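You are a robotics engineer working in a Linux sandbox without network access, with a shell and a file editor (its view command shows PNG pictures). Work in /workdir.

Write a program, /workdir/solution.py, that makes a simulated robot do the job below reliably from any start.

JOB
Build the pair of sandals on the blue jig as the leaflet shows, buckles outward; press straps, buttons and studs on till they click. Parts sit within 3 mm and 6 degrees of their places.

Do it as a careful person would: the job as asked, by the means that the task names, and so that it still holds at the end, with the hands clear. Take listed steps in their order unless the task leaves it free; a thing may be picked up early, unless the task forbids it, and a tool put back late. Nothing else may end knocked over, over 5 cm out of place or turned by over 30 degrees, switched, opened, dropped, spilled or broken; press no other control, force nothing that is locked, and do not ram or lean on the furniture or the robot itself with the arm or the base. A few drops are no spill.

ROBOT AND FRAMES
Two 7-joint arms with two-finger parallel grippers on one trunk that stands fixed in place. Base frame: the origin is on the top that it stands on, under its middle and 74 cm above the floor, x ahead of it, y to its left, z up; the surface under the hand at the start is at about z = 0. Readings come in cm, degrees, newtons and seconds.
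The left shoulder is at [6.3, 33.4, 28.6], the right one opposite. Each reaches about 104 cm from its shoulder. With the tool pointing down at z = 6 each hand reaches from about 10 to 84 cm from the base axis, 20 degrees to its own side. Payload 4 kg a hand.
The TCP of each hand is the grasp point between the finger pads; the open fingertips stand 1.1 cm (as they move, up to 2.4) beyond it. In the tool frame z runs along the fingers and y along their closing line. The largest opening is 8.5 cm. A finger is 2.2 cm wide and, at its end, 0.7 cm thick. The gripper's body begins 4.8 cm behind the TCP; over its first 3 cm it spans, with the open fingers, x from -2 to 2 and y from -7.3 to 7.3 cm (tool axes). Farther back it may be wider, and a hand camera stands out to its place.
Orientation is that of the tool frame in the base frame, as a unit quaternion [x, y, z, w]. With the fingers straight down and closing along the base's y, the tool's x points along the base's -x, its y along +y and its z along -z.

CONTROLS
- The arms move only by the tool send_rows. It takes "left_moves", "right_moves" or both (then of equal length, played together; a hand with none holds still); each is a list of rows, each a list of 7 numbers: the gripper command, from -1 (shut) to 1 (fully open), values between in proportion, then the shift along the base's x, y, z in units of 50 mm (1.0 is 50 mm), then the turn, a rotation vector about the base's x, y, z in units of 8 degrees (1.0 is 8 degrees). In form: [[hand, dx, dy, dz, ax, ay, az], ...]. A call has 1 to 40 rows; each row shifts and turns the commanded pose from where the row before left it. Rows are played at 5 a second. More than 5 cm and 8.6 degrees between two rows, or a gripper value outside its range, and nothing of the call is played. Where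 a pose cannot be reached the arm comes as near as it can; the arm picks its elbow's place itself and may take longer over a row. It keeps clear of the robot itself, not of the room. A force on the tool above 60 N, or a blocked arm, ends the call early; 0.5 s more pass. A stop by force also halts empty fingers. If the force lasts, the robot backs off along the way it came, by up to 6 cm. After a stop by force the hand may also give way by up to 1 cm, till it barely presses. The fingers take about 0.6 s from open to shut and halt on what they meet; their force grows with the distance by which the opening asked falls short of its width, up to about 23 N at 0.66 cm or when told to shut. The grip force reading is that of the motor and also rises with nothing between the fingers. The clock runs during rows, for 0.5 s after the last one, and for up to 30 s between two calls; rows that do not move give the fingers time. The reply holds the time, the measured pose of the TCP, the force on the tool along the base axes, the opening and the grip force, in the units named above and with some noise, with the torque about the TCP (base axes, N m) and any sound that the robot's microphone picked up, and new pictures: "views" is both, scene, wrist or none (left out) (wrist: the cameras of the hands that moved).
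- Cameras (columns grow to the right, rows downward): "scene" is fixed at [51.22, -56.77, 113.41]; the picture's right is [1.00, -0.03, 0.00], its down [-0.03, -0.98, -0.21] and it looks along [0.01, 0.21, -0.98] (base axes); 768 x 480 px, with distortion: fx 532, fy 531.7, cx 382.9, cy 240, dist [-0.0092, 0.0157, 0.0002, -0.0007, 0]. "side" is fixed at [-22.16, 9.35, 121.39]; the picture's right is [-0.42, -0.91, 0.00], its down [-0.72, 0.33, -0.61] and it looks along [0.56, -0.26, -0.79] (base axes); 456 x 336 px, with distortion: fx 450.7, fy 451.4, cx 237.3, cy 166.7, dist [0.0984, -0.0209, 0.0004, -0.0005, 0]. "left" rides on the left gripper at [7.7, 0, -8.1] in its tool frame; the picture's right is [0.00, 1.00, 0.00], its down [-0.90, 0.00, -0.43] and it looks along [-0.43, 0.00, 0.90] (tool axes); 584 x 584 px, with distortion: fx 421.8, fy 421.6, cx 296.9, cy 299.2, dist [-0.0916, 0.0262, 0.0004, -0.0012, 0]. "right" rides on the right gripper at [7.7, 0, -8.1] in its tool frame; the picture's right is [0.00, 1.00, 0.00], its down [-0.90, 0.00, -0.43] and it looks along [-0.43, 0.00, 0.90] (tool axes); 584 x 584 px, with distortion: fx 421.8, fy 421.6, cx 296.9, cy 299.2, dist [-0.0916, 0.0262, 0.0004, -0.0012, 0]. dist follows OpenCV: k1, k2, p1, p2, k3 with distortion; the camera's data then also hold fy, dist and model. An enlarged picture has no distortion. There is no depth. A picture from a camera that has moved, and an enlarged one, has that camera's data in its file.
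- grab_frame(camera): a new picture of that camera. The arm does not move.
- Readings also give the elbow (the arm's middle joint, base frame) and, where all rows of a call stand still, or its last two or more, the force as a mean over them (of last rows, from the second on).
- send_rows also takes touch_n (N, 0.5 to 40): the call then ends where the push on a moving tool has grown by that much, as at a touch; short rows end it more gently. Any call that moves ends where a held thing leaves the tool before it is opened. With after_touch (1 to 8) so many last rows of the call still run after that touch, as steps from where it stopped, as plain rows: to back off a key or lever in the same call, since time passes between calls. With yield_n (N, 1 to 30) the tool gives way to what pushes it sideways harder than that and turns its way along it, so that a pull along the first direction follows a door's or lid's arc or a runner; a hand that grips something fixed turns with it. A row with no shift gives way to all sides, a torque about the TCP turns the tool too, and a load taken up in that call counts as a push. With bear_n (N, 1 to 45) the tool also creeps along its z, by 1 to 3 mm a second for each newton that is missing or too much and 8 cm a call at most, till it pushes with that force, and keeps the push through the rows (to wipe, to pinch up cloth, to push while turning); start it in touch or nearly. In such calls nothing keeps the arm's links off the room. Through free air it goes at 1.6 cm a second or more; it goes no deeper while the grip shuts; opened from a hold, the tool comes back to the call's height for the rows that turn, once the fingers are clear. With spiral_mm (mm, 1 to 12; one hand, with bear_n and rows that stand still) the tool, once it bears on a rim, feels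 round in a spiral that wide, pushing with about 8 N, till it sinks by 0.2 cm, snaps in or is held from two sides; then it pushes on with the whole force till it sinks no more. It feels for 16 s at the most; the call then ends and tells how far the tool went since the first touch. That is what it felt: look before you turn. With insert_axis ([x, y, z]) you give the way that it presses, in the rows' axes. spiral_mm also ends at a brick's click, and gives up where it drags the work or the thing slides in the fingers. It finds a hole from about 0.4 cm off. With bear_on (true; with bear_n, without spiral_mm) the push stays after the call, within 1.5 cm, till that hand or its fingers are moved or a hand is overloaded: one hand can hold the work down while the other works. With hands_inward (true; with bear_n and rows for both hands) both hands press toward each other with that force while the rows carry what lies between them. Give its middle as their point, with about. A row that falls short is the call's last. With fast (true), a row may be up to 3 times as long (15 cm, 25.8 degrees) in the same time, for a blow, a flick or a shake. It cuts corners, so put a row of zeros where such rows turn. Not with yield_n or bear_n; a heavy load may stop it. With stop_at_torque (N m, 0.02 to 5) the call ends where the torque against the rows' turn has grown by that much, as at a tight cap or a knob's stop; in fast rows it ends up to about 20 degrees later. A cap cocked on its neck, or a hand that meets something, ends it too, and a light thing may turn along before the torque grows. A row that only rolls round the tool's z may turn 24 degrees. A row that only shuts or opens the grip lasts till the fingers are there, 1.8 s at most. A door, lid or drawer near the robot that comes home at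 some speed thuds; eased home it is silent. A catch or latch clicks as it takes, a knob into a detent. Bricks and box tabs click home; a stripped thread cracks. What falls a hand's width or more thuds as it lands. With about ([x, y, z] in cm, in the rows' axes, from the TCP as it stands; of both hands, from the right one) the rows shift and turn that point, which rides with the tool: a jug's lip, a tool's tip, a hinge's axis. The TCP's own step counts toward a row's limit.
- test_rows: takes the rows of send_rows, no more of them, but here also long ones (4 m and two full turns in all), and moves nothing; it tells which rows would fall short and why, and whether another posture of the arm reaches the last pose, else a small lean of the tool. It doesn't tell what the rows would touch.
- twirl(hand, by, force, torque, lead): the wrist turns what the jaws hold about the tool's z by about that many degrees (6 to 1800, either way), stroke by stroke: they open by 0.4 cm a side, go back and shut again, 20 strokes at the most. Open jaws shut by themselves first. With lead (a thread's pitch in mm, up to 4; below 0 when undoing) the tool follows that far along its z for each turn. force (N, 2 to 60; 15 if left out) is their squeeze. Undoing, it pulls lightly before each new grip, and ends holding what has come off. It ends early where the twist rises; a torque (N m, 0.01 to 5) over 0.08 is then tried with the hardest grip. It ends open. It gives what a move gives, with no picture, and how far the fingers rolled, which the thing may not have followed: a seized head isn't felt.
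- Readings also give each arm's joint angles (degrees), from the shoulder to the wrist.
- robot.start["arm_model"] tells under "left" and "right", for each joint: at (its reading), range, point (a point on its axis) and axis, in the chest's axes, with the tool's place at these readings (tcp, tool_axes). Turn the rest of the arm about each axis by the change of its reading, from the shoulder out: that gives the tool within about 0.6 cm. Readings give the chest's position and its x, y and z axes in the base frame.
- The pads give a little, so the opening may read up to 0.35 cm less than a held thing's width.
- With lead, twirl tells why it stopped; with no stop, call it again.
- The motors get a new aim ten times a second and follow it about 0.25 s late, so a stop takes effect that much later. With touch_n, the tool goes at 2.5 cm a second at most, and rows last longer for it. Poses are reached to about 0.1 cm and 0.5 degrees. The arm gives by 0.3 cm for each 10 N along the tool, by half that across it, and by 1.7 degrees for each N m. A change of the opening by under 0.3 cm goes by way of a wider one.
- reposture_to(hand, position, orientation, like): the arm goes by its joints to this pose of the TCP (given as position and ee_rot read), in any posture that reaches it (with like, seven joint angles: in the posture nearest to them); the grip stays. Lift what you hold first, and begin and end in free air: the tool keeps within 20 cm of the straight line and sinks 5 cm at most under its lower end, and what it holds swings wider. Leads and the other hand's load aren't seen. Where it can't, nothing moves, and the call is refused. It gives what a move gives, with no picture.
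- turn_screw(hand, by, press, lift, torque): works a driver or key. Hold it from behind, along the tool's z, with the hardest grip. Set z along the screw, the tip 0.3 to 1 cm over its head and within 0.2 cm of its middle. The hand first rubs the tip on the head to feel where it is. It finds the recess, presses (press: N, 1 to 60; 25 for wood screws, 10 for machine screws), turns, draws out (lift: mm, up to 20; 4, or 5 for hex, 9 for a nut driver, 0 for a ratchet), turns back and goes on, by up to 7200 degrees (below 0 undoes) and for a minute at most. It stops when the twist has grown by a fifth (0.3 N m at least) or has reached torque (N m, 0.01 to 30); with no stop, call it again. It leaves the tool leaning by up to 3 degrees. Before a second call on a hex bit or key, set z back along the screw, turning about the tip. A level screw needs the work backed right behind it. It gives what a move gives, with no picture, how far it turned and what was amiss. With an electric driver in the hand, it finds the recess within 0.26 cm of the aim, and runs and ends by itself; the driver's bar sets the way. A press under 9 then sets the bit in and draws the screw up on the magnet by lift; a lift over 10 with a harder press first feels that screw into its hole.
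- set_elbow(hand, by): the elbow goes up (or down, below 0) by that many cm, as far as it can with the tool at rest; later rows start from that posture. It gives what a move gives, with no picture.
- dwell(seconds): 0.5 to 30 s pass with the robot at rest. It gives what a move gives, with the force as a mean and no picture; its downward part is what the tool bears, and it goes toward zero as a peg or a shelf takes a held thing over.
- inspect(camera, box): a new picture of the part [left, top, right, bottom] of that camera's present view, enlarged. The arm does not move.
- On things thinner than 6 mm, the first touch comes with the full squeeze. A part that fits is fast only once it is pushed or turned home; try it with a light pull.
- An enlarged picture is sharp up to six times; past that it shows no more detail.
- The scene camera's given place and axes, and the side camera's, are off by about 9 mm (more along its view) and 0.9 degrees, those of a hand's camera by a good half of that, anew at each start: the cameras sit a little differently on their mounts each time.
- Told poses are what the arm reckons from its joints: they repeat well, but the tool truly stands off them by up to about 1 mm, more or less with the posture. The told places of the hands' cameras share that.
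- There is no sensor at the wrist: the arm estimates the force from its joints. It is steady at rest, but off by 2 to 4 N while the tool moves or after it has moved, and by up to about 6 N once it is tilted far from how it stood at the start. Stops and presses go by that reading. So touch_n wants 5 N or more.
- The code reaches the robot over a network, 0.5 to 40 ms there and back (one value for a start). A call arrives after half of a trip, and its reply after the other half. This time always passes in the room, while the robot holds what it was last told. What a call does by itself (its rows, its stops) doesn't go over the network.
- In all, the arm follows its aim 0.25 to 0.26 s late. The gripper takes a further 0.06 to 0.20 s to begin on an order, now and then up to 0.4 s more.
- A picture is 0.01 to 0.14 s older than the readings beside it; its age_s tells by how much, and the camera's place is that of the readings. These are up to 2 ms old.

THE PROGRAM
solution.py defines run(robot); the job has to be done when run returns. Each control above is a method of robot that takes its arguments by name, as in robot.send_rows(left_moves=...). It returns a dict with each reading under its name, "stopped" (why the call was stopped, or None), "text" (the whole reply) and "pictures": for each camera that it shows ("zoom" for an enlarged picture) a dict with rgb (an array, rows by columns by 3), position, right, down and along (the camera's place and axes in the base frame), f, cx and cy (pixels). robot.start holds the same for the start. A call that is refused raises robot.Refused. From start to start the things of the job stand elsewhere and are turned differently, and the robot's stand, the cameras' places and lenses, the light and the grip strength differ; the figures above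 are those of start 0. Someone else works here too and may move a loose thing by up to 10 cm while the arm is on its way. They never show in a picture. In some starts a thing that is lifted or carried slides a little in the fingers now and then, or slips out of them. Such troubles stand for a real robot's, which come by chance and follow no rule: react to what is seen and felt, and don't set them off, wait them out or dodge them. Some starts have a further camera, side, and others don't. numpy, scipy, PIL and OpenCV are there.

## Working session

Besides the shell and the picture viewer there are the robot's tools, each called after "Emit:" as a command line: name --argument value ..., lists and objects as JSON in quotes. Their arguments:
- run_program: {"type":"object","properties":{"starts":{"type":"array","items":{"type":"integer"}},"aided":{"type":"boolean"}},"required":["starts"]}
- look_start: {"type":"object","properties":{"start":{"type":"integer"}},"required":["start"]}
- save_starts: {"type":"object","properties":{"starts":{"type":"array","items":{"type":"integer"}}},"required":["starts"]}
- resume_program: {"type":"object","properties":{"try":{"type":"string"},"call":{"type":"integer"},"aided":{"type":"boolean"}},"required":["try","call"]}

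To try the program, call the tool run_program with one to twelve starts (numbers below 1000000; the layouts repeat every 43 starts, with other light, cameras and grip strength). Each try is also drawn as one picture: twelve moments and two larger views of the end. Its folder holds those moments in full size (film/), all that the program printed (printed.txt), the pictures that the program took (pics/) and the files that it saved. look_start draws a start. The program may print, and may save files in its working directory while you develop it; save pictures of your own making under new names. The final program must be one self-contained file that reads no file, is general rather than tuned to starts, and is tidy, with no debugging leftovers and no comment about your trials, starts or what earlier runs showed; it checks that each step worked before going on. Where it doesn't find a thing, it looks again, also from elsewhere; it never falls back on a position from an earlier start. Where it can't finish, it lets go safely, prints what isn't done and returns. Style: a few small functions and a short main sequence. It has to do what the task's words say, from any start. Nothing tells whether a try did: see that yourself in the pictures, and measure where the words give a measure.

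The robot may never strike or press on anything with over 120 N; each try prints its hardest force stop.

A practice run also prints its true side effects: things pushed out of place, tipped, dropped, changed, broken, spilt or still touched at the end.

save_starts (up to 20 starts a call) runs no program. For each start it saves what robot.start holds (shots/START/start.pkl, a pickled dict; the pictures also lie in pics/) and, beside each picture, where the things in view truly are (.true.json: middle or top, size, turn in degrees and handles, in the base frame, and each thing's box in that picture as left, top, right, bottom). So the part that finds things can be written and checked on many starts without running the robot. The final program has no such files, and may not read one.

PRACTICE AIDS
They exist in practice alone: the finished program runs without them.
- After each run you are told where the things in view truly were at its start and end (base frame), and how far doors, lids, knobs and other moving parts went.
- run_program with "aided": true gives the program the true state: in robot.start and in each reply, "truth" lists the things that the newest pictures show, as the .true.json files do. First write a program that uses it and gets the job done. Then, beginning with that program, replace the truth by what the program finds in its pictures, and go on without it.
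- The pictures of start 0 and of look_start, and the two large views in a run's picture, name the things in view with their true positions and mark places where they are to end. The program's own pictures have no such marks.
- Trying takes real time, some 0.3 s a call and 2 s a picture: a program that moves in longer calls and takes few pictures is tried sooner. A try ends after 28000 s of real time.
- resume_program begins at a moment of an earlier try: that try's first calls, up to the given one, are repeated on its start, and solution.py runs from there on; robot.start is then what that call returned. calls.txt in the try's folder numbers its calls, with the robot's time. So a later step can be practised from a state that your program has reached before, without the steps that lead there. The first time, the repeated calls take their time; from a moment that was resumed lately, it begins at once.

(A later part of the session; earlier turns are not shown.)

```bash
cd /workdir && cat src/e_know.py
```

```text
# ---------------------------------------------------------------- getting to know the place

def jig_sightings(robot):
    """Places of large blue patches in the first pictures, the likeliest first."""
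    patches = []
    for picture in robot.start['pictures'].values():
        view = View(picture)
        patches += [(area, view.on_level(middle, 1)) for _, middle, area in Sight(view, 'blue').blobs()]
    return [place for area, place in sorted(patches, key=lambda patch: -patch[0])
            if area > 30 and place[0] > 12 and norm(place) < 90]


def fit_jig(jig, sight):
    """The jig as one view shows it, allowing for a camera that sits askew."""
    return fit(fit(jig, [sight], (2, 2, 1, 0, 0, 3), 2.0), [sight], (1, 1, 1, 2, 2, 2), 0.4)


def find_jig(bench):
    for place in jig_sightings(bench.robot)[:3] + [40 * heading(a) for a in (0, -45, 45)]:
        view = bench.look(place, 70, 48, lambda aim: 4 * slant(aim))
        for guess in recognise(Sight(view, 'blue'), [JIG]):
            sight = Sight(view.arm.picture(guess.centre, 34), 'blue')
            jig = max((guess.turned(a * Z) for a in range(0, 360, 90)), key=lambda jig: fit_jig(jig, sight).support)
            if fit_jig(jig, sight).support > 0.4:
                return fit(jig, [sight], ON_TABLE, 1.0)
    raise Setback('the jig is nowhere to be seen')


def jig_views(bench, arm):
    """Views of the jig from near and far, each with the hand turned another way."""
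    views = []

    def dislike(aim):
        return 4 * abs(slant(aim) - 20) + 300 * max([0] + [aim[:3, 1] @ view.tool[:3, 1] for view in views])

    for distance in 32, 32, 19, 19, 32, 19:
        views.append(bench.look(bench.jig.centre, 30, distance, dislike, [arm]))
    return views


def calibrate(arm, jig, views):
    """Find how the hand's camera truly sits, and the jig's exact pose."""
    marks = []
    for view in views:
        sight = Sight(view, 'blue')
        seen = fit_jig(jig, sight)
        points, planes, found = sight.edges(seen, 0.1)
        if seen.support > 0.25:
            marks.append((view.tool, apply(inv(seen.pose), points[found]), planes[found] @ view.pose[:3, :3]))
    if len(marks) < 3:
        raise Setback(f'the {arm.name} camera cannot make out the jig')

    def poses(x):
        return CAMERA_MOUNT @ frame(x[:3], x[3:6]), jig.pose @ frame((*x[6:8], 0), x[8] * Z)

    def misses(x):
        mount, pose = poses(x)
        off = [(apply(inv(tool @ mount) @ pose, points) * planes).sum(1) for tool, points, planes in marks]
        return np.r_[np.concatenate(off), 0.02 * x]

    arm.mount, jig.pose = poses(least_squares(misses, np.zeros(9)).x)


def survey_views(bench, spread=0.5):
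    """Views of the table all round the jig; the camera goes this share of the way out from above the jig."""
    views = []
    for x, y in (-36, -17), (-36, 17), (0, 22), (30, 17), (30, -17), (0, -22):
        point, eye = apply(bench.jig.pose, [[x, y, 0], [spread * x, spread * y - 4, 48]])
        views.append(bench.look(point, 60, 50, lambda aim: 10 * norm(origin(aim) - eye)))
    return views


def best_place(views, shape, poses):
    """Of these poses, the one at which the shape's rim best parts its colour from the table's."""
    poses, score = np.array(poses), 0
    for view, side in product(views, (-1, 1)):
        points = (shape.rims[:, :3] + 0.6 * side * shape.rims[:, 3:6]) @ poses[:, :3, :3].transpose(0, 2, 1)
        shares = sample(view.channel(shape.colour), view.project(points + poses[:, None, :3, 3]))
        if side < 0:
            inside = shares
        else:
            score += np.nansum(np.clip(inside - shares, -0.15, 0.15), axis=1)
    return Thing(shape, poses[score.argmax()])


def find_room(views, jig):
    """The wall behind the jig, the one to its right, and the leaflet that leans between them."""
    back, side = (best_place(views, WALL, [jig.pose @ frame(turn=(bearing + skew) * Z) @ frame(far * Y)
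                                           for skew in range(-6, 7) for far in np.arange(30, 60, 0.4)])
                  for bearing in (0, -90))
    feet = product(np.arange(-18, 22, 0.8), np.arange(15, 31, 0.8), range(-6, 7, 2))
    poses = [jig.pose @ frame((x, y, 0.2), skew * Z) @ frame(turn=62 * X) for x, y, skew in feet]
    return [back, side, best_place(views, LEAFLET, poses)]


def plausible(bench, thing):
    """Whether a part could lie there: near the jig, and not within the table, a wall or the leaflet."""
    x, y, _ = apply(inv(bench.jig.pose), thing.centre)
    room = room_around(np.r_[thing.centre, 0][None], bench.fixtures)
    return abs(x) < 66 and abs(y) < 48 and min(room, underside(thing)) > -0.5


def same_place(thing, other):
    """Whether two sightings are likely to be of one part."""
    apart = norm((other.centre - thing.centre)[:2])
    return other.shape.colour == thing.shape.colour and apart < min(3.5, 0.8 + thing.shape.size[0] / 2)


def take_stock(bench, view, colours):
    """Add the parts that a view shows to the loose ones; of two in one place, the better fit stays."""
    for colour in colours:
        sight = Sight(view, colour, POLE[:3] + bench.mounted + [thing for thing in bench.loose if thing.examined])
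        for thing in recognise(sight, bench.shapes(colour)):
            rivals = [other for other in bench.loose if same_place(thing, other) and not other.examined]
            if all(thing.support > rival.support for rival in rivals) and plausible(bench, thing):
                bench.loose = [other for other in bench.loose if other not in rivals] + [thing]


def forget_doubtful(bench):
    """Drop poor sightings, and those of a colour of which all parts are mounted."""
    bench.loose = [thing for thing in bench.loose if bench.shapes(thing.shape.colour)
                   and (thing.examined or thing.support > (0.3 if thing.shape.period == 360 else 0.6))]


def find_clutter(bench, views):
    """Note the points round the jig at which no view shows bare table, and which of them the cloth covers."""
    cells, bare, amber = apply(bench.jig.pose, np.mgrid[-60:48:0.5, -45:37:0.5, 0:1].T[0]), False, False
    for view in views:
        shades = np.nan_to_num(np.log(sample(view.rgb, view.project(cells)) + 0.02), nan=-9)
        grey, shade = np.ptp(shades, axis=2) < 0.17, shades.mean(2)
        even = cv2.morphologyEx(shade, cv2.MORPH_GRADIENT, np.ones((3, 3))) < 0.2
        bare |= grey & even & (abs(shade - np.median(shade[grey & (shade > -3)])) < 0.55)
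        tinted = np.uint8(sample(view.channel('amber'), view.project(cells)) > 0.8)
        amber |= cv2.morphologyEx(tinted, cv2.MORPH_OPEN, np.ones((7, 7))) > 0
    bench.clutter, bench.cloth = cells[::2, ::2][~bare[::2, ::2]], cells[::2, ::2][amber[::2, ::2]]
    for thing in bench.loose:
        if thing.pose[2, 3] < 0.5 and thing.support > 0.6:
            offsets = abs(apply(inv(thing.pose), bench.clutter) - thing.shape.centre)
            bench.clutter = bench.clutter[(offsets > thing.shape.size / 2 + 1.5).any(1)]


def get_to_know(bench):
    """Find the jig, the room and the loose parts, and calibrate both hands' cameras."""
    bench.jig = find_jig(bench)
    bench.mounted.append(bench.jig)
    views = survey_views(bench)
    bench.fixtures = POLE + find_room(views, bench.jig)
    for arm in bench.arms:
        bench.choose_berth(arm)
    for arm in sorted(bench.arms, key=lambda arm: arm is not views[-1].arm):
        calibrate(arm, bench.jig, jig_views(bench, arm))
    bench.fixtures = POLE + find_room(views, bench.jig)
    for view in views:
        take_stock(bench, view, sorted({shape.colour for shape in PARTS}))
    forget_doubtful(bench)
    find_clutter(bench, views)


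def face_buckle(bench, thing, views):
    """Turn an arched strap round if its buckle is on the other leg, which takes a view of one leg from outside."""
    across = thing.pose[:3, 0] * np.sign(thing.shape.buckle[0])

    def sideways(camera):
        return unit(origin(camera) - thing.centre) @ across

    view = max(views, key=lambda view: abs(sideways(view.pose)))
    if abs(sideways(view.pose)) < 0.3:
        view = bench.look(thing.centre, 12, 28, lambda aim: 1500 * max(0.5 - abs(sideways(aim)), 0))
    side, pose = np.sign(sideways(view.pose)), fit(thing, [bench.sight(view, thing)], ON_TABLE, 0.4).pose
    spot = thing.shape.buckle * [side, side, 1] + block((0, -0.25, -0.15), (0, 0.25, 0.15))
    bare = np.nanmedian(sample(view.channel('pink'), view.project(apply(pose, spot)))) > 0.4
    if bare == (side > 0):
        thing.pose = thing.pose @ frame(turn=180 * Z)


def shows_underside(bench, thing):
    """Whether a round part that lies flat shows the sharp edge that only its underside has."""
    view = bench.look(thing.centre, thing.shape.size[0] + 2, 19, lambda aim: 600 * norm(np.cross(aim[:3, 2], thing.pose[:3, 2])))
    pose = fit(thing, [bench.sight(view, thing)], ON_TABLE, 0.3).pose
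    face = thing.shape.size[2] * Z * (lean(pose) < 90)
    on, off = (sample(view.rgb, view.project(apply(pose, circle(radius, face, 6)))) for radius in thing.shape.under_edge)
    return np.median((off[:, 1] + 0.05) / (on[:, 1] + 0.05)) < 0.935


def close_view(bench, thing, *earlier):
    """A slanting view of a thing, from another side than the earlier ones."""
    rays = [unit(thing.centre - origin(view.pose)) for view in earlier]

    def dislike(aim):
        end_on = max(0.42 - abs(aim[:3, 2] @ thing.pose[:3, 0]), 0) if thing.shape in ARCHES and not rays else 0
        alike = sum(max(aim[:3, 2] @ ray - 0.8, 0) for ray in rays)
        return 5 * abs(slant(aim) - 30) + 600 * end_on + 2500 * alike + bench.veil(thing.centre, origin(aim))

    return bench.look(thing.centre, norm(thing.shape.size) + 5, 28, dislike)


def settled(thing, sights):
    """The thing laid quite flat, and at its usual height, as far as it is off by no more than a fit may err."""
    flat = 180 * round(lean(thing.pose) / 180)
    if abs(lean(thing.pose) - flat) < min(25 / norm(thing.shape.size), 6):
        thing = thing.leaning(flat)
        rise = min(np.subtract(thing.shape.levels, underside(thing)), key=abs)
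        if 0.01 < abs(rise) < 0.25:
            thing.pose = fit(Thing(thing.shape, raised(thing.pose, rise)), sights, ON_TABLE, 0.3).pose
    return thing


def standing_flowers(sights, guess):
    """Ways in which a large flower may stand on edge near a guess. Only its upper rim is sure to look white then."""
    rims = [sight.view.on_level(middle, 2.5) for sight in sights for _, middle, area in sight.blobs() if area < 10]
    places = [place for place in rims if norm(place - guess.centre) < 4][:2] or [guess.centre]
    poses = [frame((x, y, 1.6), yaw * Z) @ frame(turn=90 * X) @ frame(-LARGE_FLOWER.centre, spin * Z)
             for (x, y, _), yaw, spin in product(places, range(0, 360, 20), (0, 20, 40))]
    return best_of([fit(Thing(LARGE_FLOWER, pose), sights, ON_TABLE, 0.5)
                    for pose in poses if pose[:3, 2] @ guess.pose[:3, 2] > -0.01], 12)


def make_out(bench, sights, guess):
    """The part that two sights show near a guess: as parts are laid out if that fits, or else however it lies."""
    def merit(thing):
        expected = thing in found or thing is askew[-1] and guess.examined
        return thing.support + 0.04 * expected + 0.04 * (lean(thing.pose) < 20) + 0.1 * (thing.shape in bench.upset)

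    shapes = bench.shapes(guess.shape.colour)
    found = [fit_both(thing, sights, ON_TABLE, 0.3) for thing in recognise(sights[0], shapes)]
    sure = [thing for thing in found if thing.certain]
    if sure:
        return min(sure, key=lambda thing: norm(thing.centre - guess.centre))
    if lean(guess.pose) < 1 and guess.shape.period == 30:       # half hidden, it makes no patch of its own
        nearby = [replace(guess, pose=frame(shift) @ guess.pose) for shift in circle(1.1, 0 * Z, 8)]
        found += [fit_both(thing, sights, ON_TABLE, 0.8) for thing in nearby]
    fallen = [thing for masks in zip(*map(Sight.masks, sights)) for thing in recognise_fallen(sights, masks, shapes)]
    if LARGE_FLOWER in bench.upset.intersection(shapes):
        fallen += standing_flowers(sights, guess)
    askew = [fit_both(thing, sights, ANYHOW, 0.4) for thing in fallen + [guess]]
    return settled(max(found + askew, key=merit), sights)


def study(bench, guess):
    """What lies near a guess, and the two sights that show it best.

    More views are taken while it only half fits, and fresh ones if it lies at the pictures' edge.
    """
    thing, views = guess, [close_view(bench, guess)]
    for _ in range(3):
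        views.append(close_view(bench, thing, *views))
        sights = sorted((bench.sight(view, guess) for view in views),
                        key=lambda sight: -sight.support(thing) * len(sight.contour(thing)[0]))[:2]
        aim, thing = thing.centre, make_out(bench, sights, thing)
        centred = norm(thing.centre - aim) < 2.5
        if thing.support < 0.45 or thing.certain and centred:
            break
        if not centred:
            views = [close_view(bench, thing)]
    return thing, sights


def examine(bench, guess):
    """Look closely at what was seen from afar, and return what is there now."""
    try:
        thing, sights = study(bench, guess)
    finally:
        bench.loose.remove(guess)
    if not (thing.credible and plausible(bench, thing)):
        return None
    if thing.shape in bench.upset and thing.shape.under_edge and abs(thing.pose[2, 2]) > 0.7:
        if shows_underside(bench, thing) != (lean(thing.pose) > 90):
            thing = settled(fit_both(thing.turned(180 * thing.pose[:3, 0]), sights, ANYHOW, 0.4), sights)
    bench.loose = [other for other in bench.loose if not same_place(thing, other)] + [thing]
    thing.examined = True
    if thing.shape in ARCHES and lean(thing.pose) < 1:
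        face_buckle(bench, thing, [sight.view for sight in sights])
    return thing


def locate(bench, shapes):
    """A loose part of one of these shapes, freshly measured. What is gone is sought nearby, then everywhere."""
    colours = {shape.colour for shape in shapes}

    def promise(thing):
        if thing.examined:
            return thing.support + (2 if thing.certain else -2)
        return thing.support if thing.shape in shapes else 0.8 - thing.support

    for spread in None, 0.3, 0.75:
        if spread:
            bench.loose = [thing for thing in bench.loose if thing.certain or thing.shape.colour not in colours]
            for view in survey_views(bench, spread):
                take_stock(bench, view, colours)
        while guesses := [t for t in bench.loose if t.shape in shapes or t.shape.colour in colours and not t.examined]:
            guess = max(guesses, key=promise)
            with suppress(Setback):
                thing = examine(bench, guess)
                if thing and thing.shape in shapes and (thing.certain or guess.examined):
                    forget_doubtful(bench)
                    return thing
                if guess.examined:
                    take_stock(bench, bench.look(guess.centre, 44, 42, lambda aim: 3 * slant(aim)), colours)
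    raise Setback(f'the {shapes[0].name} is nowhere to be seen')
```

```bash
cd /workdir && cat src/d_bench.py && ls runs/033_start107/ runs/033_start107/pics | head -80 && tail -30 runs/033_start107/calls.txt
```

```text
# ---------------------------------------------------------------- the workbench

POLE = [Thing(Shape('camera pole', 'black', [block(low, high)]), np.eye(4)) for low, high in (
    ((-4.3, -4.3, 0), (4.3, 4.3, 5)), ((-3, -3, 0), (3, 3, 10)),
    ((-11, -2.7, 9), (7.2, 2.7, 12)), ((-3, -2, 12), (2, 2, 100)))]
DICE = np.random.default_rng(0)
CARRY_HEIGHT = 10.5
TIGHTEST = -0.35        # the least room that will do; the balls' radii hold a margin


def room_around(balls, things):
    """How far the balls (place, radius) stay from the boxes round the things; below 0 where they cut in."""
    room = np.inf
    for thing in things if len(balls) else ():
        local = thing.pose[:3, :3].T @ (balls[:, :3] - origin(thing.pose)).T
        low, high = thing.shape.boxes.transpose(1, 2, 0)[..., None]
        beyond = np.maximum(low - local[:, None], local[:, None] - high)
        gaps = norm(np.maximum(beyond, 0), axis=0) + np.minimum(beyond.max(0), 0)
        room = min(room, (gaps - balls[:, 3]).min())
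    return room


def balls_of(thing):
    return np.insert(thing.corners[::len(thing.shape.corners) // 80 + 1], 3, 0.3, axis=1)


def strain(joints):
    """A cost that grows near the joints' limits, with the elbow drawn back and with the wrist straight."""
    spare = np.minimum(joints - JOINT_LOW, JOINT_HIGH - joints)
    return 3 * (np.maximum(12 - spare, 0).sum() + max(-joints[1], 0) + max(15 - abs(joints[5]), 0))


def detours(start, goal):
    """Lists of postures from start to goal: direct, with the arm drawn up more and more, and then at random."""
    def drawn(joints, share, scatter=0):
        toward = (REST - joints) * [0, 1, 1, 1, 1, 1, 0] + DICE.normal(size=7) * scatter * [2, 1, 0, 1, 2, 1, 3]
        return np.clip(joints + share * toward, JOINT_LOW, JOINT_HIGH)

    yield [goal]
    for share in 0.1, 0.25, 0.5, 1:
        yield [drawn((start + goal) / 2, share), goal]
        yield [drawn(start, share), drawn(goal, share), goal]
    for first, second in DICE.uniform(0.1, 1, (80, 2)):
        yield [drawn(start, first, 20), drawn(goal, second, 20), goal]
        yield [drawn(start, first / 2, 30), drawn(start, 1), drawn(goal, 1), drawn(goal, second / 2, 30), goal]


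class Bench:
    """Both arms and all that is known to stand around them."""

    def __init__(self, robot):
        self.robot = robot
        self.arms = [Arm(robot, 'left'), Arm(robot, 'right')]
        self.jig, self.fixtures, self.loose, self.mounted = None, list(POLE), [], []
        self.clutter = np.zeros((0, 3))     # points where the table is not bare
        self.cloth = np.zeros((0, 3))       # those of them that the cloth covers
        self.unmounted = list(PARTS)
        self.bumps = []                     # where the tool was when an arm met something
        self.balked = []                    # pick-ups that failed
        self.stalls = 0                     # tries in a row that did not get a part off its spot
        self.upset = set()                  # shapes of which a part may have turned over
        self.tightest = TIGHTEST            # less for a part that cannot be got at otherwise

    @property
    def clicks(self):
        return sum(arm.clicks for arm in self.arms)

    def things(self, *without):
        return [thing for thing in self.loose + self.mounted if thing not in without]

    def guises(self, *shapes):
        """These shapes, and what else they may look like after a fall."""
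        return [*dict.fromkeys(shapes), *(OVERTURNED[sole] for sole in SOLES if sole in self.upset.intersection(shapes))]

    def shapes(self, colour):
        """What a loose part of this colour can be."""
        return [shape for shape in self.guises(*self.unmounted) if shape.colour == colour]

    def sight(self, view, thing, *extra):
        """What the view shows of one thing among the others."""
        others = [t for t in self.things(thing) if t in self.mounted or t.examined or t.credible]
        return Sight(view, thing.shape.colour, POLE[:3] + others + list(extra))

    def veil(self, point, eye):
        """A cost for looking at a point across the cloth."""
        return 25 * (norm((self.cloth - point - 6 * unit(eye - point))[:, :2], axis=1) < 5).sum()

    def under_cloth(self, part):
        return part.shape.size.max() < 4 and np.any(norm(self.cloth - part.centre, axis=1) < 3)

    def stray(self, points):
        """How far points lie beyond the jig's surroundings, toward the table's edges."""
        return np.maximum(norm((points - self.jig.centre)[..., :2], axis=-1) - 28, 0)

    def other(self, arm):
        return self.arms[arm is self.arms[0]]

    def choose_berth(self, arm):
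        """Let an arm wait turned aside if the jig lies before it, as far as the walls allow."""
        before_it = abs(self.jig.centre[1] - arm.shoulder[1]) < 18
        for outward in range(50 if before_it else -12, -60, -10):
            arm.berth = outward * np.sign(arm.shoulder[1])
            if room_around(arm.skeleton(arm.parked)[1][16:], self.fixtures) > 6:
                break

    def clearance(self, arm, joints, gap=WIDE_OPEN, load=None, ignore=()):
        """The least room that the arm, with a load in its tool frame, has to spare in a posture."""
        tool, links = arm.skeleton(joints)
        hand = hand_points(round(gap, 1))
        hand = np.c_[apply(tool, hand[:, :3]), hand[:, 3]]
        if load:
            hand = np.vstack([hand, balls_of(Thing(load.shape, tool @ load.pose))])
        balls = np.vstack([hand, links[12:]])
        near = [t for t in self.things(*ignore) if norm(origin(t.pose - tool)) < 18 + t.shape.size.max() * 0.7]
        idle_tool, idle = self.other(arm).skeleton(self.other(arm).parked)
        idle = np.vstack([idle, np.r_[apply(idle_tool, -8 * Z), 11.5]])
        return min(room_around(balls, self.fixtures), room_around(balls[balls[:, 2] < 12] + [0, 0, 0.3, 0], near),
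                   (cdist(balls[:, :3], idle[:, :3]) - idle[:, 3] - balls[:, 3:]).min(),
                   cdist(hand[:, :3], links[:12, :3]).min() - 5.8, balls[balls[:, 3] > 0.5, 2].min() - 0.8,
                   *(-0.3 for bump in self.bumps if norm(origin(tool) - bump) < 10))

    def route(self, arm, goal):
        """Postures that lead to the goal past the things in the way, and without dipping toward the table."""
        def room_at(joints):
            return min(self.clearance(arm, joints, arm.gap, arm.load), arm.skeleton(joints)[0][2, 3] - floor)

        floor = min(arm.tool[2, 3], arm.skeleton(goal)[0][2, 3], 11) - 3
        enough = 0.9 * min(1.5, room_at(arm.joints), room_at(goal)) - 0.1
        best_room, best = min(enough, 0) - 0.2, None
        for stops in detours(arm.joints, goal):
            way = [np.linspace(a, b, int(abs(b - a).max() / 12) + 5) for a, b in zip([arm.joints] + stops, stops)]
            rooms = list(takewhile(lambda room: room > best_room, map(room_at, DICE.permutation(np.vstack(way)))))
            if len(rooms) == sum(map(len, way)):
                best_room, best = min(rooms), stops
            if best_room > enough:
                break
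        if best is None:
            raise Setback(f'the {arm.name} arm has no free way')
        return best

    def follow_route(self, arm, goal):
        """Go to a posture, gently with a load. From anything unseen, back off and keep away."""
        for stop in self.route(arm, goal):
            start = arm.joints
            if not (arm.glide if arm.load else arm.swing)(stop):
                self.bumps.append(origin(arm.tool))
                arm.swing(start)
                raise Setback(f'the {arm.name} arm met something')

    def travel(self, arm, joints):
        """Take the arm through free air to a posture, with the other arm out of the way."""
        self.park(self.other(arm))
        self.follow_route(arm, joints)

    def park(self, arm):
        if abs(arm.joints - arm.parked).max() > 8:
            self.follow_route(arm, arm.parked)

    def effort(self, arm, joints):
        """The cost of going to a posture from where the arms are."""
        idle = self.other(arm)
        return abs(joints - arm.joints).max() + abs(idle.joints - idle.parked).max() + strain(joints)

    def look(self, point, width, distance, dislike, arms=None):
        """Go and look at a point. dislike rates an aim: a pose at the camera with z toward the point."""
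        options = []
        for lean, bearing, roll in product((5, 20, 35, 50), range(0, 360, 30), range(0, 360, 30)):
            aim = frame(point, lean * heading(bearing)) @ frame(distance * Z, 180 * heading(roll / 2))
            for arm in arms or self.arms:
                joints = arm.posture(aim @ frame(turn=17 * Y) @ frame(-origin(arm.mount)))
                if joints is not None:
                    options.append((dislike(aim) + self.effort(arm, joints), arm, joints, origin(aim)))
        columns = np.vstack([arm.skeleton(REST)[1][:12, :3] for arm in self.arms])
        for _, arm, joints, eye in sorted(options, key=lambda option: option[0])[:300]:
            ray = np.linspace(point, eye, 20)[2 if width < 40 else 14:]
            in_view = room_around(np.insert(ray, 3, 1.5, axis=1), self.fixtures) > 0 and cdist(ray, columns).min() > 6.5
            if in_view and self.clearance(arm, joints) > 2.5:
                with suppress(Setback):
                    self.travel(arm, joints)
                    return arm.picture(point, width)
        raise Setback('there is no place to look from')


runs/033_start107/:
calls.txt
film
film.png
fits.pkl
log.pkl
log.txt
pics
printed.txt
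snap.pkl
solution.py

runs/033_start107/pics:
000_left.json
000_left.png
000_right.json
000_right.png
000_scene.json
000_scene.png
000_side.json
000_side.png
004_zoom.json
004_zoom.png
005_zoom.json
005_zoom.png
007_zoom.json
007_zoom.png
010_zoom.json
010_zoom.png
012_zoom.json
012_zoom.png
014_zoom.json
014_zoom.png
017_zoom.json
017_zoom.png
019_zoom.json
019_zoom.png
022_zoom.json
022_zoom.png
024_zoom.json
024_zoom.png
027_zoom.json
027_zoom.png
030_zoom.json
030_zoom.png
032_zoom.json
032_zoom.png
035_zoom.json
035_zoom.png
039_zoom.json
039_zoom.png
041_zoom.json
041_zoom.png
044_zoom.json
044_zoom.png
047_zoom.json
047_zoom.png
049_zoom.json
049_zoom.png
051_zoom.json
051_zoom.png
13 16.5 s reposture_to
14 16.5 s inspect
15 19.1 s reposture_to
16 19.1 s inspect
17 22.9 s reposture_to
18 23.0 s inspect
19 26.0 s reposture_to
20 26.0 s inspect
21 30.0 s reposture_to
22 30.0 s inspect
23 40.3 s reposture_to
24 40.4 s inspect
25 44.7 s reposture_to
26 44.8 s inspect
27 47.7 s reposture_to
28 47.8 s inspect
29 51.5 s reposture_to
30 54.5 s reposture_to
31 54.6 s inspect
32 58.0 s reposture_to
33 58.0 s inspect
34 66.3 s reposture_to
35 66.4 s inspect
36 71.9 s reposture_to
37 71.9 s inspect
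38 74.1 s reposture_to
39 74.1 s inspect
40 76.5 s reposture_to
41 76.5 s inspect
42 80.8 s reposture_to
```

```bash
cd /workdir && cat src/f_plan.py
```

```text
# ---------------------------------------------------------------- planning a carry

STEEPEST = 65       # the tool's greatest slant near the table
PLAY = 0.9          # how much wider than a part the fingers open


@dataclass(eq=False)
class Seat:
    """The place where a part belongs."""
    shape: Shape
    base: 'Seat'            # the seat of what it is mounted on; None on the table
    offset: np.ndarray      # its pose on that
    entry: float = 0.0      # how far above the seat it first meets what guides it
    floor: float = 0.0      # how high the surface around it stands above its underside
    thing: Thing = None     # the part, once it is there

    @property
    def pose(self):
        return self.base.thing.pose @ self.offset if self.base else self.offset


@dataclass
class Reach:
    """One end of a carry: the tool's pose at the part, and the one above it where free air begins."""
    arm: Arm
    grip: Grip
    hold: np.ndarray        # the tool in the part's frame
    opening: float
    low: np.ndarray
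    lift: float             # how far it goes straight up from there
    high: np.ndarray
    joints: np.ndarray
    cost: float
    seat: Seat = None
    grounded: bool = False  # whether the fingertips have to go right down to what the part lies on
    run_up: tuple = (0, 0, 0)       # how far beside the part the fingers come down


def holds(part, grip):
    """The tool poses, in the part's frame, for a grip: either way round, and tilted about the closing line.

    A tilted finger bears with its lower corner, and one that is all but upright with one side of its pad.
    """
    point, depth, up = grip.point, grip.depth, Z
    if lean(part.pose) > 30:
        point, depth, up = point + 0.4 * Z * (lean(part.pose) < 135), min(0.5, part.shape.size[2] / 2), part.pose[2, :3]
    for flip, tilt in product((-90, 90), (0, 1, -1, 10, -10, 20, -20, 30, -30, 37, -37, 43, -43, 50, -50, 58, -58)):
        cos, sin, _ = heading(abs(tilt))
        sunk = depth + min(sin, 0.14)
        behind = sunk * sin / cos
        chord = min(behind + sunk * cos / max(sin, 0.01), 2.2 / cos)
        from_corner = grip.span / 2 + 0.5 if abs(tilt) == 1 else chord / 2 - behind
        hold, side = frame(point, (grip.angle + flip) * Z), np.copysign(1, tilt)
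        hold = hold @ frame(turn=np.degrees(np.arctan2(up @ hold[:3, 0], up[2])) * Y)
        if chord >= grip.span:
            corner = frame((side * from_corner, 0, -sunk), (180 + tilt) * Y)
            yield hold @ corner @ frame((1.1 * side, 0, -fingertip(grip.width)))


def fouls(shape, grip, hold):
    """Whether some other piece of the part is in the way of the fingers or of the hand's body."""
    x, y, z = apply(inv(hold), shape.corners).T
    at_finger = (abs(x) < 1.1) & (abs(abs(y) - grip.width / 2 - 1.3) < 0.7) & (z < fingertip(grip.width))
    return np.any(at_finger | (abs(x - 2.3) < 8) & (z < -7.5))


def lowest_tip(tool, gap):
    return apply(tool, np.vstack(finger_blocks(gap)))[:, 2].min()


def reach_for(bench, arm, part, grip, hold, lift, ignore, aside=0):
    """How the arm gets to a part in this hold and away with it, straight up at first; None if it cannot.

    A hand that stays aside opens wider, and draws the part over as it shuts.
    """
    low, load = part.pose @ hold @ frame(aside * Y), Thing(part.shape, inv(hold))
    joints, opening = arm.posture(low), min(grip.width + PLAY + 2 * abs(aside), WIDE_OPEN)
    if joints is None or slant(low) > STEEPEST:
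        return None
    room = bench.clearance(arm, joints, opening, ignore=ignore)
    start = raised(low, lift)
    back = low[:3, 2] / low[2, 2] * max(CARRY_HEIGHT - underside(part) - lift, 1.5)
    rises = sorted((back, back + 6 * unit(part.centre * [1, 1, 0]), back * Z),
                   key=lambda rise: bench.stray(part.centre + rise) > bench.stray(part.centre) + 2)
    for rise in rises if room > bench.tightest else ():
        way = [arm.posture(frame(share * rise) @ start) for share in (0.25, 0.6, 1)]
        if all(posture is not None for posture in way):
            rooms = [room] + [bench.clearance(arm, posture, grip.width, load, ignore) for posture in way]
            rooms.append(bench.clearance(arm, way[-1], ignore=ignore) - 0.3)
            if min(rooms) > bench.tightest and min(rooms[-2:]) > TIGHTEST:
                cost = 5 * max(slant(low), 2 * slant(low) - 48) + strain(joints) + strain(way[-1])
                cost += 150 * max(1.2 - min(rooms), 0) ** 2 + 300 * abs(aside)
                return Reach(arm, grip, hold, opening, low, lift, frame(rise) @ start, way[-1], cost)
    return None


def tip_left(shape, hold):
    """How far a part in this hold is still tipped over when it is laid down, to settle as upright as can be."""
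    limit = 59 if hold[2, 0] > 0 else 44        # the camera needs room when it is underneath
    least = 89 if shape.period == 30 else 72    # from less, a round part rocks over onto its crown
    return max(slant(hold) - limit - 5, least) if slant(hold) > limit else 0


def drawback(shape, grip, hold):
    """A cost for a hold that is second choice or leaves the part tipped over."""
    tip = tip_left(shape, hold)
    return grip.risk + 40 * (0.5 < slant(hold) < 2) + 16 * tip + 3 * max(tip - 80, 0) ** 2


def from_the_side(bench, part, reach):
    """The reach with as long a run-up as there is room for, to get under the cloth's edge."""
    for shift in np.outer((3, 2, 1, 0), unit(reach.low[:3, 0] * [1, 1, 0])):
        joints = reach.arm.posture(frame(shift) @ reach.low)
        if joints is not None and bench.clearance(reach.arm, joints, reach.opening, ignore=[part]) > 0:
            break
    return replace(reach, run_up=shift, cost=reach.cost + 50 * (3 - norm(shift)))


def doubt(bench, reach):
    """A cost for clutter or cloth under the fingers or before the camera, and for being like pick-ups that failed."""
    width, low = reach.grip.width, reach.low
    tips = apply(low, [(0, side * (width / 2 + PLAY), fingertip(width)) for side in (1, -1)])
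    likeness = [(low[:3, 1] @ old.low[:3, 1]) ** 2 * (width == old.grip.width)
                + (reach.arm is old.arm and abs(reach.joints - old.joints).max() < 40)
                for old in bench.balked if norm(origin(low - old.low)) < 3]
    cloth = bench.veil(tips.mean(0), origin(low @ CAMERA_MOUNT)) / 2 + 50 * (cdist(tips + reach.run_up, bench.cloth) < 2.5).sum()
    return 20 * (cdist(tips, bench.clutter) < 1.6).sum() + cloth + 300 * sum(likeness)


def pick_ups(bench, part, grips, ignore):
    """All the ways to pick a part up as it lies, the most promising first."""
    on_rest = len(part.shape.levels) > 1 and abs(underside(part) - part.shape.levels[0]) < 0.3
    floor = max(underside(part) - 0.7 * on_rest, 0)
    choices = [(drawback(part.shape, grip, hold), grip, hold)
               for grip in grips if grip.leans[0] <= lean(part.pose) < grip.leans[1] for hold in holds(part, grip)]
    for risk, grip, hold in sorted(choices, key=lambda choice: choice[0] + 5 * slant(part.pose @ choice[2])):
        low = part.pose @ hold
        lack = max(floor + 0.1 - lowest_tip(low, grip.width), 0)
        hold = inv(part.pose) @ raised(low, lack)
        glances_off = part.shape.under_edge and abs(low[2, 1]) > 0.2 and lack > 0
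        if lack > (0.3 if lean(part.pose) < 1 else 0.8) or glances_off or fouls(part.shape, grip, hold):
            continue
        for arm in bench.arms:
            for aside in (0,) if grip.mounts or grip.width > 3 else (0, 1, -1):
                if reach := reach_for(bench, arm, part, grip, hold, 1.8, ignore, aside):
                    reach = from_the_side(bench, part, reach) if bench.under_cloth(part) else reach
                    cost = reach.cost + risk + doubt(bench, reach) + bench.effort(arm, reach.joints) / 6
                    yield replace(reach, cost=cost, grounded=lack > 0)
                    break


def set_downs(bench, pick, seat, ignore):
    """All the ways to put a part that is held like this into a seat."""
    if seat.base:
        level = seat.pose[2, 3] + seat.floor + 0.7
        ignore = ignore + [seat.base.thing] + [t for t in bench.mounted if t.pose[2, 3] + t.shape.size[2] < level]
    for spin in range(0, 360, seat.shape.period if seat.base else 360):
        part = Thing(seat.shape, seat.pose @ frame(turn=spin * Z))
        short = max(underside(part) + seat.floor - lowest_tip(part.pose @ pick.hold, pick.grip.width), 0)
        if short < (0.1 if seat.base else 1.5):
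            if reach := reach_for(bench, pick.arm, part, pick.grip, pick.hold, seat.entry + short + 1, ignore):
                swing = abs(reach.joints - pick.joints).max()
                yield replace(reach, seat=seat, cost=reach.cost + 200 * short + swing / 5 + 15 * bench.stray(part.centre))


def best_carry(bench, part, seat, ignore):
    """The cheapest way for an upright part into a seat, as cost, pick-up and set-down."""
    best = np.inf, None, None
    for pick in pick_ups(bench, part, [grip for grip in part.shape.grips if grip.mounts], ignore):
        if 5 * slant(pick.low) + pick.grip.risk + 30 > best[0]:
            break
        if pick.cost + 5 * slant(pick.low) + 25 < best[0]:
            for put in set_downs(bench, pick, seat, ignore):
                best = min(best, (pick.cost + put.cost, pick, put), key=itemgetter(0))
    return best


def free_spots(bench, part, lie):
    """Seats on the bare table with room for a part to lie like this and to settle upright, the handiest first."""
    taken = np.vstack([bench.clutter] + [balls_of(thing)[:, :3] for thing in bench.things()]) * [1, 1, 0]
    grid = apply(bench.jig.pose, [(x, y, 0) for x, y in product(range(-38, 39, 2), range(-34, 25, 2))])
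    rooms = np.minimum(KDTree(taken).query(grid)[0],
                       [room_around(np.r_[spot + Z, 0][None], [bench.jig] + bench.fixtures) for spot in grid])
    away = cdist(grid[:, :2], [arm.shoulder[:2] for arm in bench.arms])
    merit = np.minimum(rooms, part.shape.size.max() / 2 + 6) - np.maximum(abs(away - 46) - 14, 0).min(1)
    merit = np.where((rooms > part.shape.size[0] / 2 + 2) & (away.min(1) > 16), merit - bench.stray(grid) / 2, -np.inf)
    foot = min(part.shape.corners, key=lambda corner: corner @ lie[2, :3])
    lies = [frame((foot - part.shape.centre) * [1, 1, 0]) @ turn @ frame(-foot) for turn in (lie, frame())]
    for _ in range(10):
        spot = grid[merit.argmax()]
        for yaw in range(0, 360, 45) if np.isfinite(merit.max()) else ():
            laid, upright = (Thing(part.shape, frame(spot, yaw * Z) @ pose) for pose in lies)
            off_jig = room_around(np.vstack([balls_of(laid), balls_of(upright)]), [bench.jig])
            if off_jig > 2 and room_around(np.insert(taken, 3, 0, axis=1), [laid, upright]) > 2:
                yield Seat(part.shape, None, laid.pose)
        merit[norm(grid - spot, axis=1) < 10] = -np.inf


def onward_cost(bench, part, seat, ignore):
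    """What it takes to go on with a part that is laid down like this; one that is tipped settles on its side."""
    if lean(part.pose) < 1:
        return best_carry(bench, part, seat, ignore)[0] if seat else 0
    picks = pick_ups(bench, part.leaning(90), part.shape.grips, ignore)
    return next((pick.cost - 150 for pick in picks), np.inf)


def best_stop(bench, part, picks, seat):
    """The cheapest way to a spot from which the part is easier to bring to its seat, as for best_carry."""
    best = np.inf, None, None
    for rank, pick in enumerate(sorted(picks, key=lambda reach: reach.cost)[:24]):
        if best[1] and (rank > 5 or pick.cost + 150 > best[0]):
            break
        lie = frame(turn=tip_left(part.shape, pick.hold) * unit(np.cross(Z, pick.hold[:3, 2])))
        puts = [put for stop in free_spots(bench, part, lie) for put in set_downs(bench, pick, stop, [part])]
        for tried, put in enumerate(sorted(puts, key=lambda reach: reach.cost)):
            if pick.cost + put.cost + 120 + 8 * tried < best[0]:
                onward = onward_cost(bench, Thing(part.shape, put.seat.pose), seat, [part])
                best = min(best, (pick.cost + put.cost + min(onward, 1200), pick, put), key=itemgetter(0))
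    return best


def plan_carry(bench, part, seat=None):
    """Pick-up and set-down of the next carry: into the seat if that can be, or else to a handier spot."""
    cost, pick, put = best_carry(bench, part, seat, [part]) if seat and lean(part.pose) < 1 else (np.inf, None, None)
    if cost > 700:
        picks = islice(pick_ups(bench, part, part.shape.grips, [part]), 80)
        _, pick, put = min((cost - 350, pick, put), best_stop(bench, part, picks, seat), key=itemgetter(0))
    return pick, put


def drag_cost(bench, part, shift):
    """How bad it is to draw a part over the table by this much: for what is in the way, and for the next pick-up."""
    way = [replace(part, pose=frame(share * shift) @ part.pose) for share in (0.3, 0.6, 1)]
    room = min(room_around(balls_of(stop), bench.things(part) + bench.fixtures) for stop in way)
    swept = cdist(bench.clutter, [stop.centre for stop in way]) < part.shape.size.max() / 2 + 1
    onward = next((pick.cost for pick in pick_ups(bench, way[-1], part.shape.grips, [part])), 2000)
    cramped = max(45 - min(norm(way[-1].centre - arm.shoulder) for arm in bench.arms), 0)
    return onward + 20 * swept.sum() + 100 * (bench.stray(way[-1].centre) + cramped) + 5000 * (room < 0)


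def plan_drag(bench, part):
    """Both ends of a stroke in which shut fingers, in a strap's loop or behind a part, bring it into the open."""
    ways = sorted(map(heading, range(0, 360, 30)), key=lambda way: drag_cost(bench, part, 7 * way))
    foot = np.r_[part.centre[:2], min(part.centre[2] / 3, 0.4)]
    for way in ways[:6] if underside(part) < 0.5 and not bench.under_cloth(part) else ():
        hooks = part.shape.buckle is not None and way @ unit(part.corners.mean(0) - part.centre) > 0.2
        for back in [0] * int(hooks) + [((part.centre - part.corners) @ way).max() + 2]:
            first, last = (Thing(SPOT, frame(foot + (run - back) * way)) for run in (0, 9))
            for start in sorted(pick_ups(bench, first, SPOT.grips, [part]), key=lambda reach: reach.cost):
                clear = cdist(apply(start.low, hand_points(0)[:, :3]), part.corners).min() > 0.55
                if clear and (end := reach_for(bench, start.arm, last, start.grip, start.hold, 3, [part])):
                    return start, end
    return None
```

```bash
cd /workdir && cat src/g_work.py; cat t43.py; cat sh2.py
```

```text
# ---------------------------------------------------------------- handling the parts

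DITHER = 0.11 * np.array([[0, 0], [0, 0], [-1, 0], [1, 0], [0, 1], [0, -1], [-2, 0], [2, 0], [0, 2], [0, -2]])


def level_axes(tool):
    """Axes with z up and y along the closing line."""
    return frame(turn=np.degrees(np.arctan2(-tool[0, 1], tool[1, 1])) * Z)


def check_load(bench, arm):
    """See how the part sits in the fingers, in case it has slid; returns the view."""
    held = Thing(arm.load.shape, arm.tool @ arm.load.pose)
    view = arm.picture(held.centre - 1.5 * Z, norm(held.shape.size) + 6)
    held.pose = view.tool @ arm.load.pose
    sight, axes, large = bench.sight(view, held), level_axes(view.tool), held.shape.size.max() > 4
    seen = fit(held, [sight], (0.3, 0.1, 0.15 * (slant(view.pose) > 45), 0, 0, 2), 0.3, axes)
    if arm.load.examined or lean(held.pose) > 10:
        held.support = sight.support(held) + 0.08
        slid = [fit(held, [sight], (0.4, 0.1, *large * np.array([0.1, 1, 1]) * ease, 1.5), 0.3 * ease, axes)
                for ease in (1, 3)]
        seen = best_of([held, seen, slid[0], replace(slid[1], support=slid[1].support - 0.08)], 1)[0]
    arm.load = Thing(held.shape, inv(view.tool) @ seen.pose, seen.support, examined=True)
    return view


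def withdraw(reach):
    reach.arm.slide(raised(reach.arm.aim, reach.lift), reach.high)


def let_go(reach):
    arm = reach.arm
    arm.load = None
    arm.open_to(max(arm.gap, reach.grip.width) + PLAY)
    withdraw(reach)
    arm.open_to(WIDE_OPEN)


def close_in(bench, part, reach):
    """Look once more from just above the part and shut the fingers on it. Returns the aim and if the part showed."""
    arm, start = reach.arm, raised(reach.low, reach.lift)
    arm.opening, shift = reach.opening, frame(reach.run_up)
    rise = part.corners[:, 2].max() + 0.7 - lowest_tip(start, arm.opening)
    above = start + np.clip(rise / (reach.high - start)[2, 3], 0, 1) * (reach.high - start)
    arm.slide(shift @ reach.high, shift @ above, touch_n=10)
    view = arm.picture(part.centre, norm(part.shape.size) + 2)
    seen = fit(part, [bench.sight(view, part)], (0.3, 0.3, 0.15, 0, 0, 20) if slant(view.pose) > 45 else ON_TABLE, 0.4)
    shows = seen.support > 0.55 * part.support
    if not (shows or bench.under_cloth(part)):
        let_go(reach)
        raise Setback(f'the {part.shape.name} is no longer where it was')
    low = (seen if shows else part).pose @ inv(part.pose) @ reach.low
    if arm.slide(shift @ raised(low, reach.lift), shift @ low, low, pace=0.4, touch_n=10):
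        if reach.grounded:
            arm.lower(0.3, 5)
            arm.ease_off()
        arm.open_to(0)
    return low, shows


def pick_up(bench, part, reach):
    """Grip a part, make sure that it is held as planned, and lift it."""
    arm = reach.arm
    bench.balked.append(reach)
    bench.travel(arm, reach.joints)
    low, shows = close_in(bench, part, reach)
    bench.loose.remove(part)
    if abs(arm.gap - reach.grip.width + 0.1) < 0.45 and not arm.empty:
        arm.load = Thing(part.shape, frame(origin(inv(arm.tool) @ low) * [1, 0, 1]) @ inv(reach.hold), part.support)
        if shows:
            check_load(bench, arm)
    leeway = 0.19 if part.shape in ARCHES and lean(part.pose) < 1 else 0.6      # a buckle on the other leg exceeds it
    if not arm.load or arm.load.support < 0.35 * part.support or abs((arm.load.pose @ reach.hold)[1, 3]) > leeway:
        bench.loose.append(part)
        let_go(reach)
        raise Setback(f'the fingers missed the {part.shape.name}')
    bench.balked.pop()
    bench.stalls = 0
    withdraw(reach)


def lay_down(bench, reach):
    """Leave the held part on the table."""
    arm, part = reach.arm, Thing(reach.seat.shape, reach.seat.pose, 1.0, examined=True)
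    bench.travel(arm, reach.joints)
    check_load(bench, arm)
    if not arm.slide(raised(part.pose @ inv(arm.load.pose), reach.lift), touch_n=10):
        bench.clutter = np.vstack([bench.clutter, part.centre])
        withdraw(reach)
        raise Setback(f'there is no room to lay the {part.shape.name} down')
    arm.lower(reach.lift + 0.6, 6)
    let_go(reach)
    bench.loose.append(part)


def aim_at(bench, arm, seat):
    """Measure the held part and what it goes on, both in one picture."""
    view = check_load(bench, arm)
    base, held = seat.base.thing, Thing(seat.shape, view.tool @ arm.load.pose)
    seen = fit(base, [bench.sight(view, base, held)], (0.3, 0.3, 0 if base.shape in ARCHES else 0.1, 0, 0, 1), 0.45)
    return (seen if seen.support > 0.4 else base).pose @ seat.offset


def insert(arm, seat, home):
    """Lower the held part into its seat, and press it home if it went in. True if it clicked or is all the way down."""
    clicks = arm.clicks

    def height():
        return (arm.tool - home)[2, 3]

    def seated():
        return arm.clicks > clicks if seat.shape in CLICKING else height() < 0.15

    arm.slide(raised(home, seat.entry + 0.35), pace=0.4, touch_n=10)
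    arm.lower(seat.entry + 0.4, 7)
    if not seated() and height() < seat.entry - 0.22:
        arm.press(seated, 16 if seat.shape in CLICKING else 10)
    return seated() or height() < 0.28


def lies_home(bench, arm, part):
    """Whether a part that was just let go of is seen to lie fully down in its seat."""
    views = [arm.picture(part.centre, norm(part.shape.size) + 4)]
    views.append(close_view(bench, part, *views))
    seen = fit_both(part, [bench.sight(view, part) for view in views], (0.3, 0.3, 0.3, 3, 3, 10), 0.5)
    return seen.support > 0.25 and (seen.support < 0.5 or (seen.corners - part.corners)[:, 2].max() < 0.38)


def mount(bench, reach):
    """Put the held part into its seat, aiming afresh and a little aside after each miss."""
    arm, seat = reach.arm, reach.seat
    spin = inv(seat.pose) @ reach.low @ inv(reach.hold)
    axes = level_axes(reach.low)[:3, :2]
    hover = frame(axes @ [0, 1.6 * (seat.shape in FOOTBEDS)] + (seat.entry + 0.8) * Z)
    bench.travel(arm, reach.joints)
    check_load(bench, arm)
    part = Thing(seat.shape, seat.pose @ spin, 1.0, examined=True)
    for dither in DITHER:
        if arm.load.support < 0.35 or not arm.slide(hover @ part.pose @ inv(arm.load.pose), touch_n=10):
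            break
        pose = aim_at(bench, arm, seat) @ spin
        part.pose = raised(pose, (part.pose - pose)[2, 3])
        home, clicks = frame(axes @ dither) @ pose @ inv(arm.load.pose), arm.clicks
        if insert(arm, seat, home):
            let_go(reach)
            bench.loose.append(part)
            if not (arm.clicks > clicks or lies_home(bench, arm, part)):
                raise Setback(f'the {seat.shape.name} does not lie as it should')
            seat.thing = part
            bench.mounted.append(bench.loose.pop())
            bench.unmounted.remove(part.shape)
            return
        arm.slide(raised(home, seat.entry + 0.5), pace=0.5)
    withdraw(reach)
    raise Setback(f'the {seat.shape.name} does not go in as it is held')


def free_hand(bench, pick, seat):
    """After a setback, lay aside what the hand still holds, or note where it fell."""
    arm = pick.arm
    for _ in range(3):
        if arm.load and not arm.empty:
            grasp = replace(pick, hold=inv(arm.load.pose), joints=arm.joints)
            with suppress(Setback):
                if put := best_stop(bench, arm.load, [grasp], seat)[2]:
                    lay_down(bench, put)
    if arm.load:
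        part, arm.load, start = arm.load, None, arm.aim
        if not arm.empty:
            arm.lower(start[2, 3], 7)
        part.pose = arm.tool @ part.pose
        bench.loose.append(Thing(part.shape, raised(part.pose, -underside(part)), 1.0, examined=True))
        arm.open_to(WIDE_OPEN)
        arm.slide(start)


def drag(bench, part, start, end):
    """Draw a part over the table with the shut fingers."""
    arm = start.arm
    bench.balked.append(start)
    bench.travel(arm, start.joints)
    arm.open_to(0)
    if landed := arm.slide(raised(start.low, start.lift), start.low, pace=0.5, touch_n=10):
        arm.slide(end.low, pace=0.5, touch_n=15)
        part.pose = frame(0.8 * origin(arm.aim - start.low)) @ part.pose
    withdraw(end if landed else start)
    arm.open_to(WIDE_OPEN)


def carry(bench, part, seat):
    """Mount a part, or make that easier: bring it to a handier spot, clear its neighbour away, or drag it out."""
    bench.stalls += 1
    if bench.stalls % 4 == 0 and (stroke := plan_drag(bench, part)):
        drag(bench, part, *stroke)
        return
    pick, put = plan_carry(bench, part, seat)
    if pick is None and len(bench.loose) > 1:
        others = [thing for thing in bench.loose if thing is not part]
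        neighbour = min(others, key=lambda thing: room_around(balls_of(part), [thing]))
        if room_around(balls_of(part), [neighbour]) < 5 and (neighbour := examine(bench, neighbour)):
            part, seat, (pick, put) = neighbour, None, plan_carry(bench, neighbour)
    bench.tightest = TIGHTEST if pick else max(bench.tightest - 0.3, -0.95)
    if pick is None:
        raise Setback(f'neither hand can get at the {part.shape.name}')
    try:
        pick_up(bench, part, pick)
        (mount if put.seat is seat else lay_down)(bench, put)
    except Setback:
        bench.upset.add(part.shape)
        free_hand(bench, pick, seat)
        raise


def press_again(bench, part):
    """Take hold of a mounted part and press it, in case it is the one that was heard to pop."""
    reaches = pick_ups(bench, part, [grip for grip in part.shape.grips if grip.mounts], bench.mounted)
    if reach := min(islice(reaches, 12), key=lambda reach: reach.cost, default=None):
        clicks = bench.clicks
        bench.travel(reach.arm, reach.joints)
        close_in(bench, part, reach)
        reach.arm.press(lambda: bench.clicks > clicks, 8)
        let_go(reach)


def make_fast(bench):
    """See to it that as many joints have clicked as there are straps, buttons and studs in place."""
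    parts = [part for part in bench.mounted if part.shape in CLICKING]
    for part in 2 * sorted(parts, key=lambda part: norm(part.centre - bench.mounted[-1].centre)):
        if bench.clicks < len(parts):
            with suppress(Setback):
                press_again(bench, part)
    return bench.clicks >= len(parts)


# ---------------------------------------------------------------- the job

def seats_of(jig, side):
    """The seats of the left (0) or right (1) sandal, in the leaflet's order."""
    def at(x, y, z):
        return frame((x if side else -x, y, z))

    sole = Seat(SOLES[side], Seat(JIG, None, jig.pose, thing=jig), at(6.15, 0.33, 1.0), 1.1)
    middle = Seat(MIDDLE_STRAPS[side], sole, at(0.042, -0.685, 0.6), 1.1, 1.1)
    toe = Seat(TOE_STRAPS[side], sole, at(0.008, 4.106, 0.6), 1.1, 1.1)
    return [sole,
            Seat(CUSHION, sole, at(*POCKET[:2], 1.1), 0.6, 0.6),
            Seat(FOOTBEDS[side], sole, at(0, 0, 1.7), 0.6),
            Seat(HEEL_STRAPS[side], sole, at(-0.022, -5.082, 0.6), 1.1, 1.1),
            middle, toe,
            Seat(LARGE_FLOWER, toe, at(0, 0, 4.53), 1.67),
            Seat(SMALL_FLOWER, toe, at(0, 0, 5.03), 1.17),
            Seat(BUTTONS[side], toe, at(0, 0, 5.56), 0.64),
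            Seat(STUDS[side], middle, at(0, 0, 6.04), 0.66)]


def do_step(bench, seats):
    """Fill the like seats of both sandals, beginning afresh after each setback."""
    for _ in range(20):
        part = locate(bench, bench.guises(*(seat.shape for seat in seats if seat.thing is None)))
        vacant = [seat for seat in seats if seat.thing is None and part.shape in bench.guises(seat.shape)]
        try:
            carry(bench, part, min(vacant, key=lambda seat: norm(origin(seat.pose) - part.centre)))
        except Setback as setback:
            print(f'Setback: {setback}.')
        if all(seat.thing for seat in seats):
            return
    raise Setback('a step failed again and again')


def run(robot):
    bench, steps = Bench(robot), []
    try:
        get_to_know(bench)
        steps = list(zip(seats_of(bench.jig, 0), seats_of(bench.jig, 1)))
        for seats in steps:
            do_step(bench, seats)
            fast = make_fast(bench)
        print('Both sandals are built.' if fast else 'Not done: a joint came apart and did not click again.')
    except Setback as setback:
        missing = ', '.join(seat.shape.name for seat in sum(steps, ()) if seat.thing is None)
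        print(f'Not done, since {setback}. Still to be mounted: {missing or "all parts"}.')
    for arm in bench.arms:
        with suppress(Setback):
            bench.park(arm)
from sn import *
from why import why,parts_of
CASES=(('016_28',[2.56,-44.48,2]),('016_24',[92.63,-35.08,2]),('016_23',[18.96,-40.77,2]),('016_28',[0.75,24.3,2]),('016_9',[-4.57,25.5,2]),('016_24',[59.8,32,1]),('016_9',[15.26,-10.16,1]),('016_2',[103.6,-37.4,1]),('016_14',[32.89,28.91,1]),('016_20',[40.48,-19.5,1]))
def case(name,pt):
    SN=pickle.load(open('runs/'+name.replace('_','_start')+'/snap.pkl','rb'))
    k=min(range(len(SN)),key=lambda i:norm(SN[i]['loose'][SN[i]['part']][1][:2,3]-pt[:2]))
    b,part,seat=restore(name,k)
    for a in b.arms: b.choose_berth(a)
    return b,part,seat
if __name__=='__main__':
  for c in CASES[:5]:
    b,part,seat=case(*c); why(b,part); print([ps(inv(b.jig.pose)@f.pose) for f in b.fixtures[4:6]])
  st=b.robot.start; print([j for j in st['arm_model']['left']['range']])
from rp import *
import sys
ims=[];R={}
for a in sys.argv[1:]:
    if '_' in a: r=R.setdefault(a,None) or Run(a.replace('_','_start')); continue
    ims.append(r.show(int(a),True))
mont(ims,'v/m.png',min(len(ims),4),400)
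```

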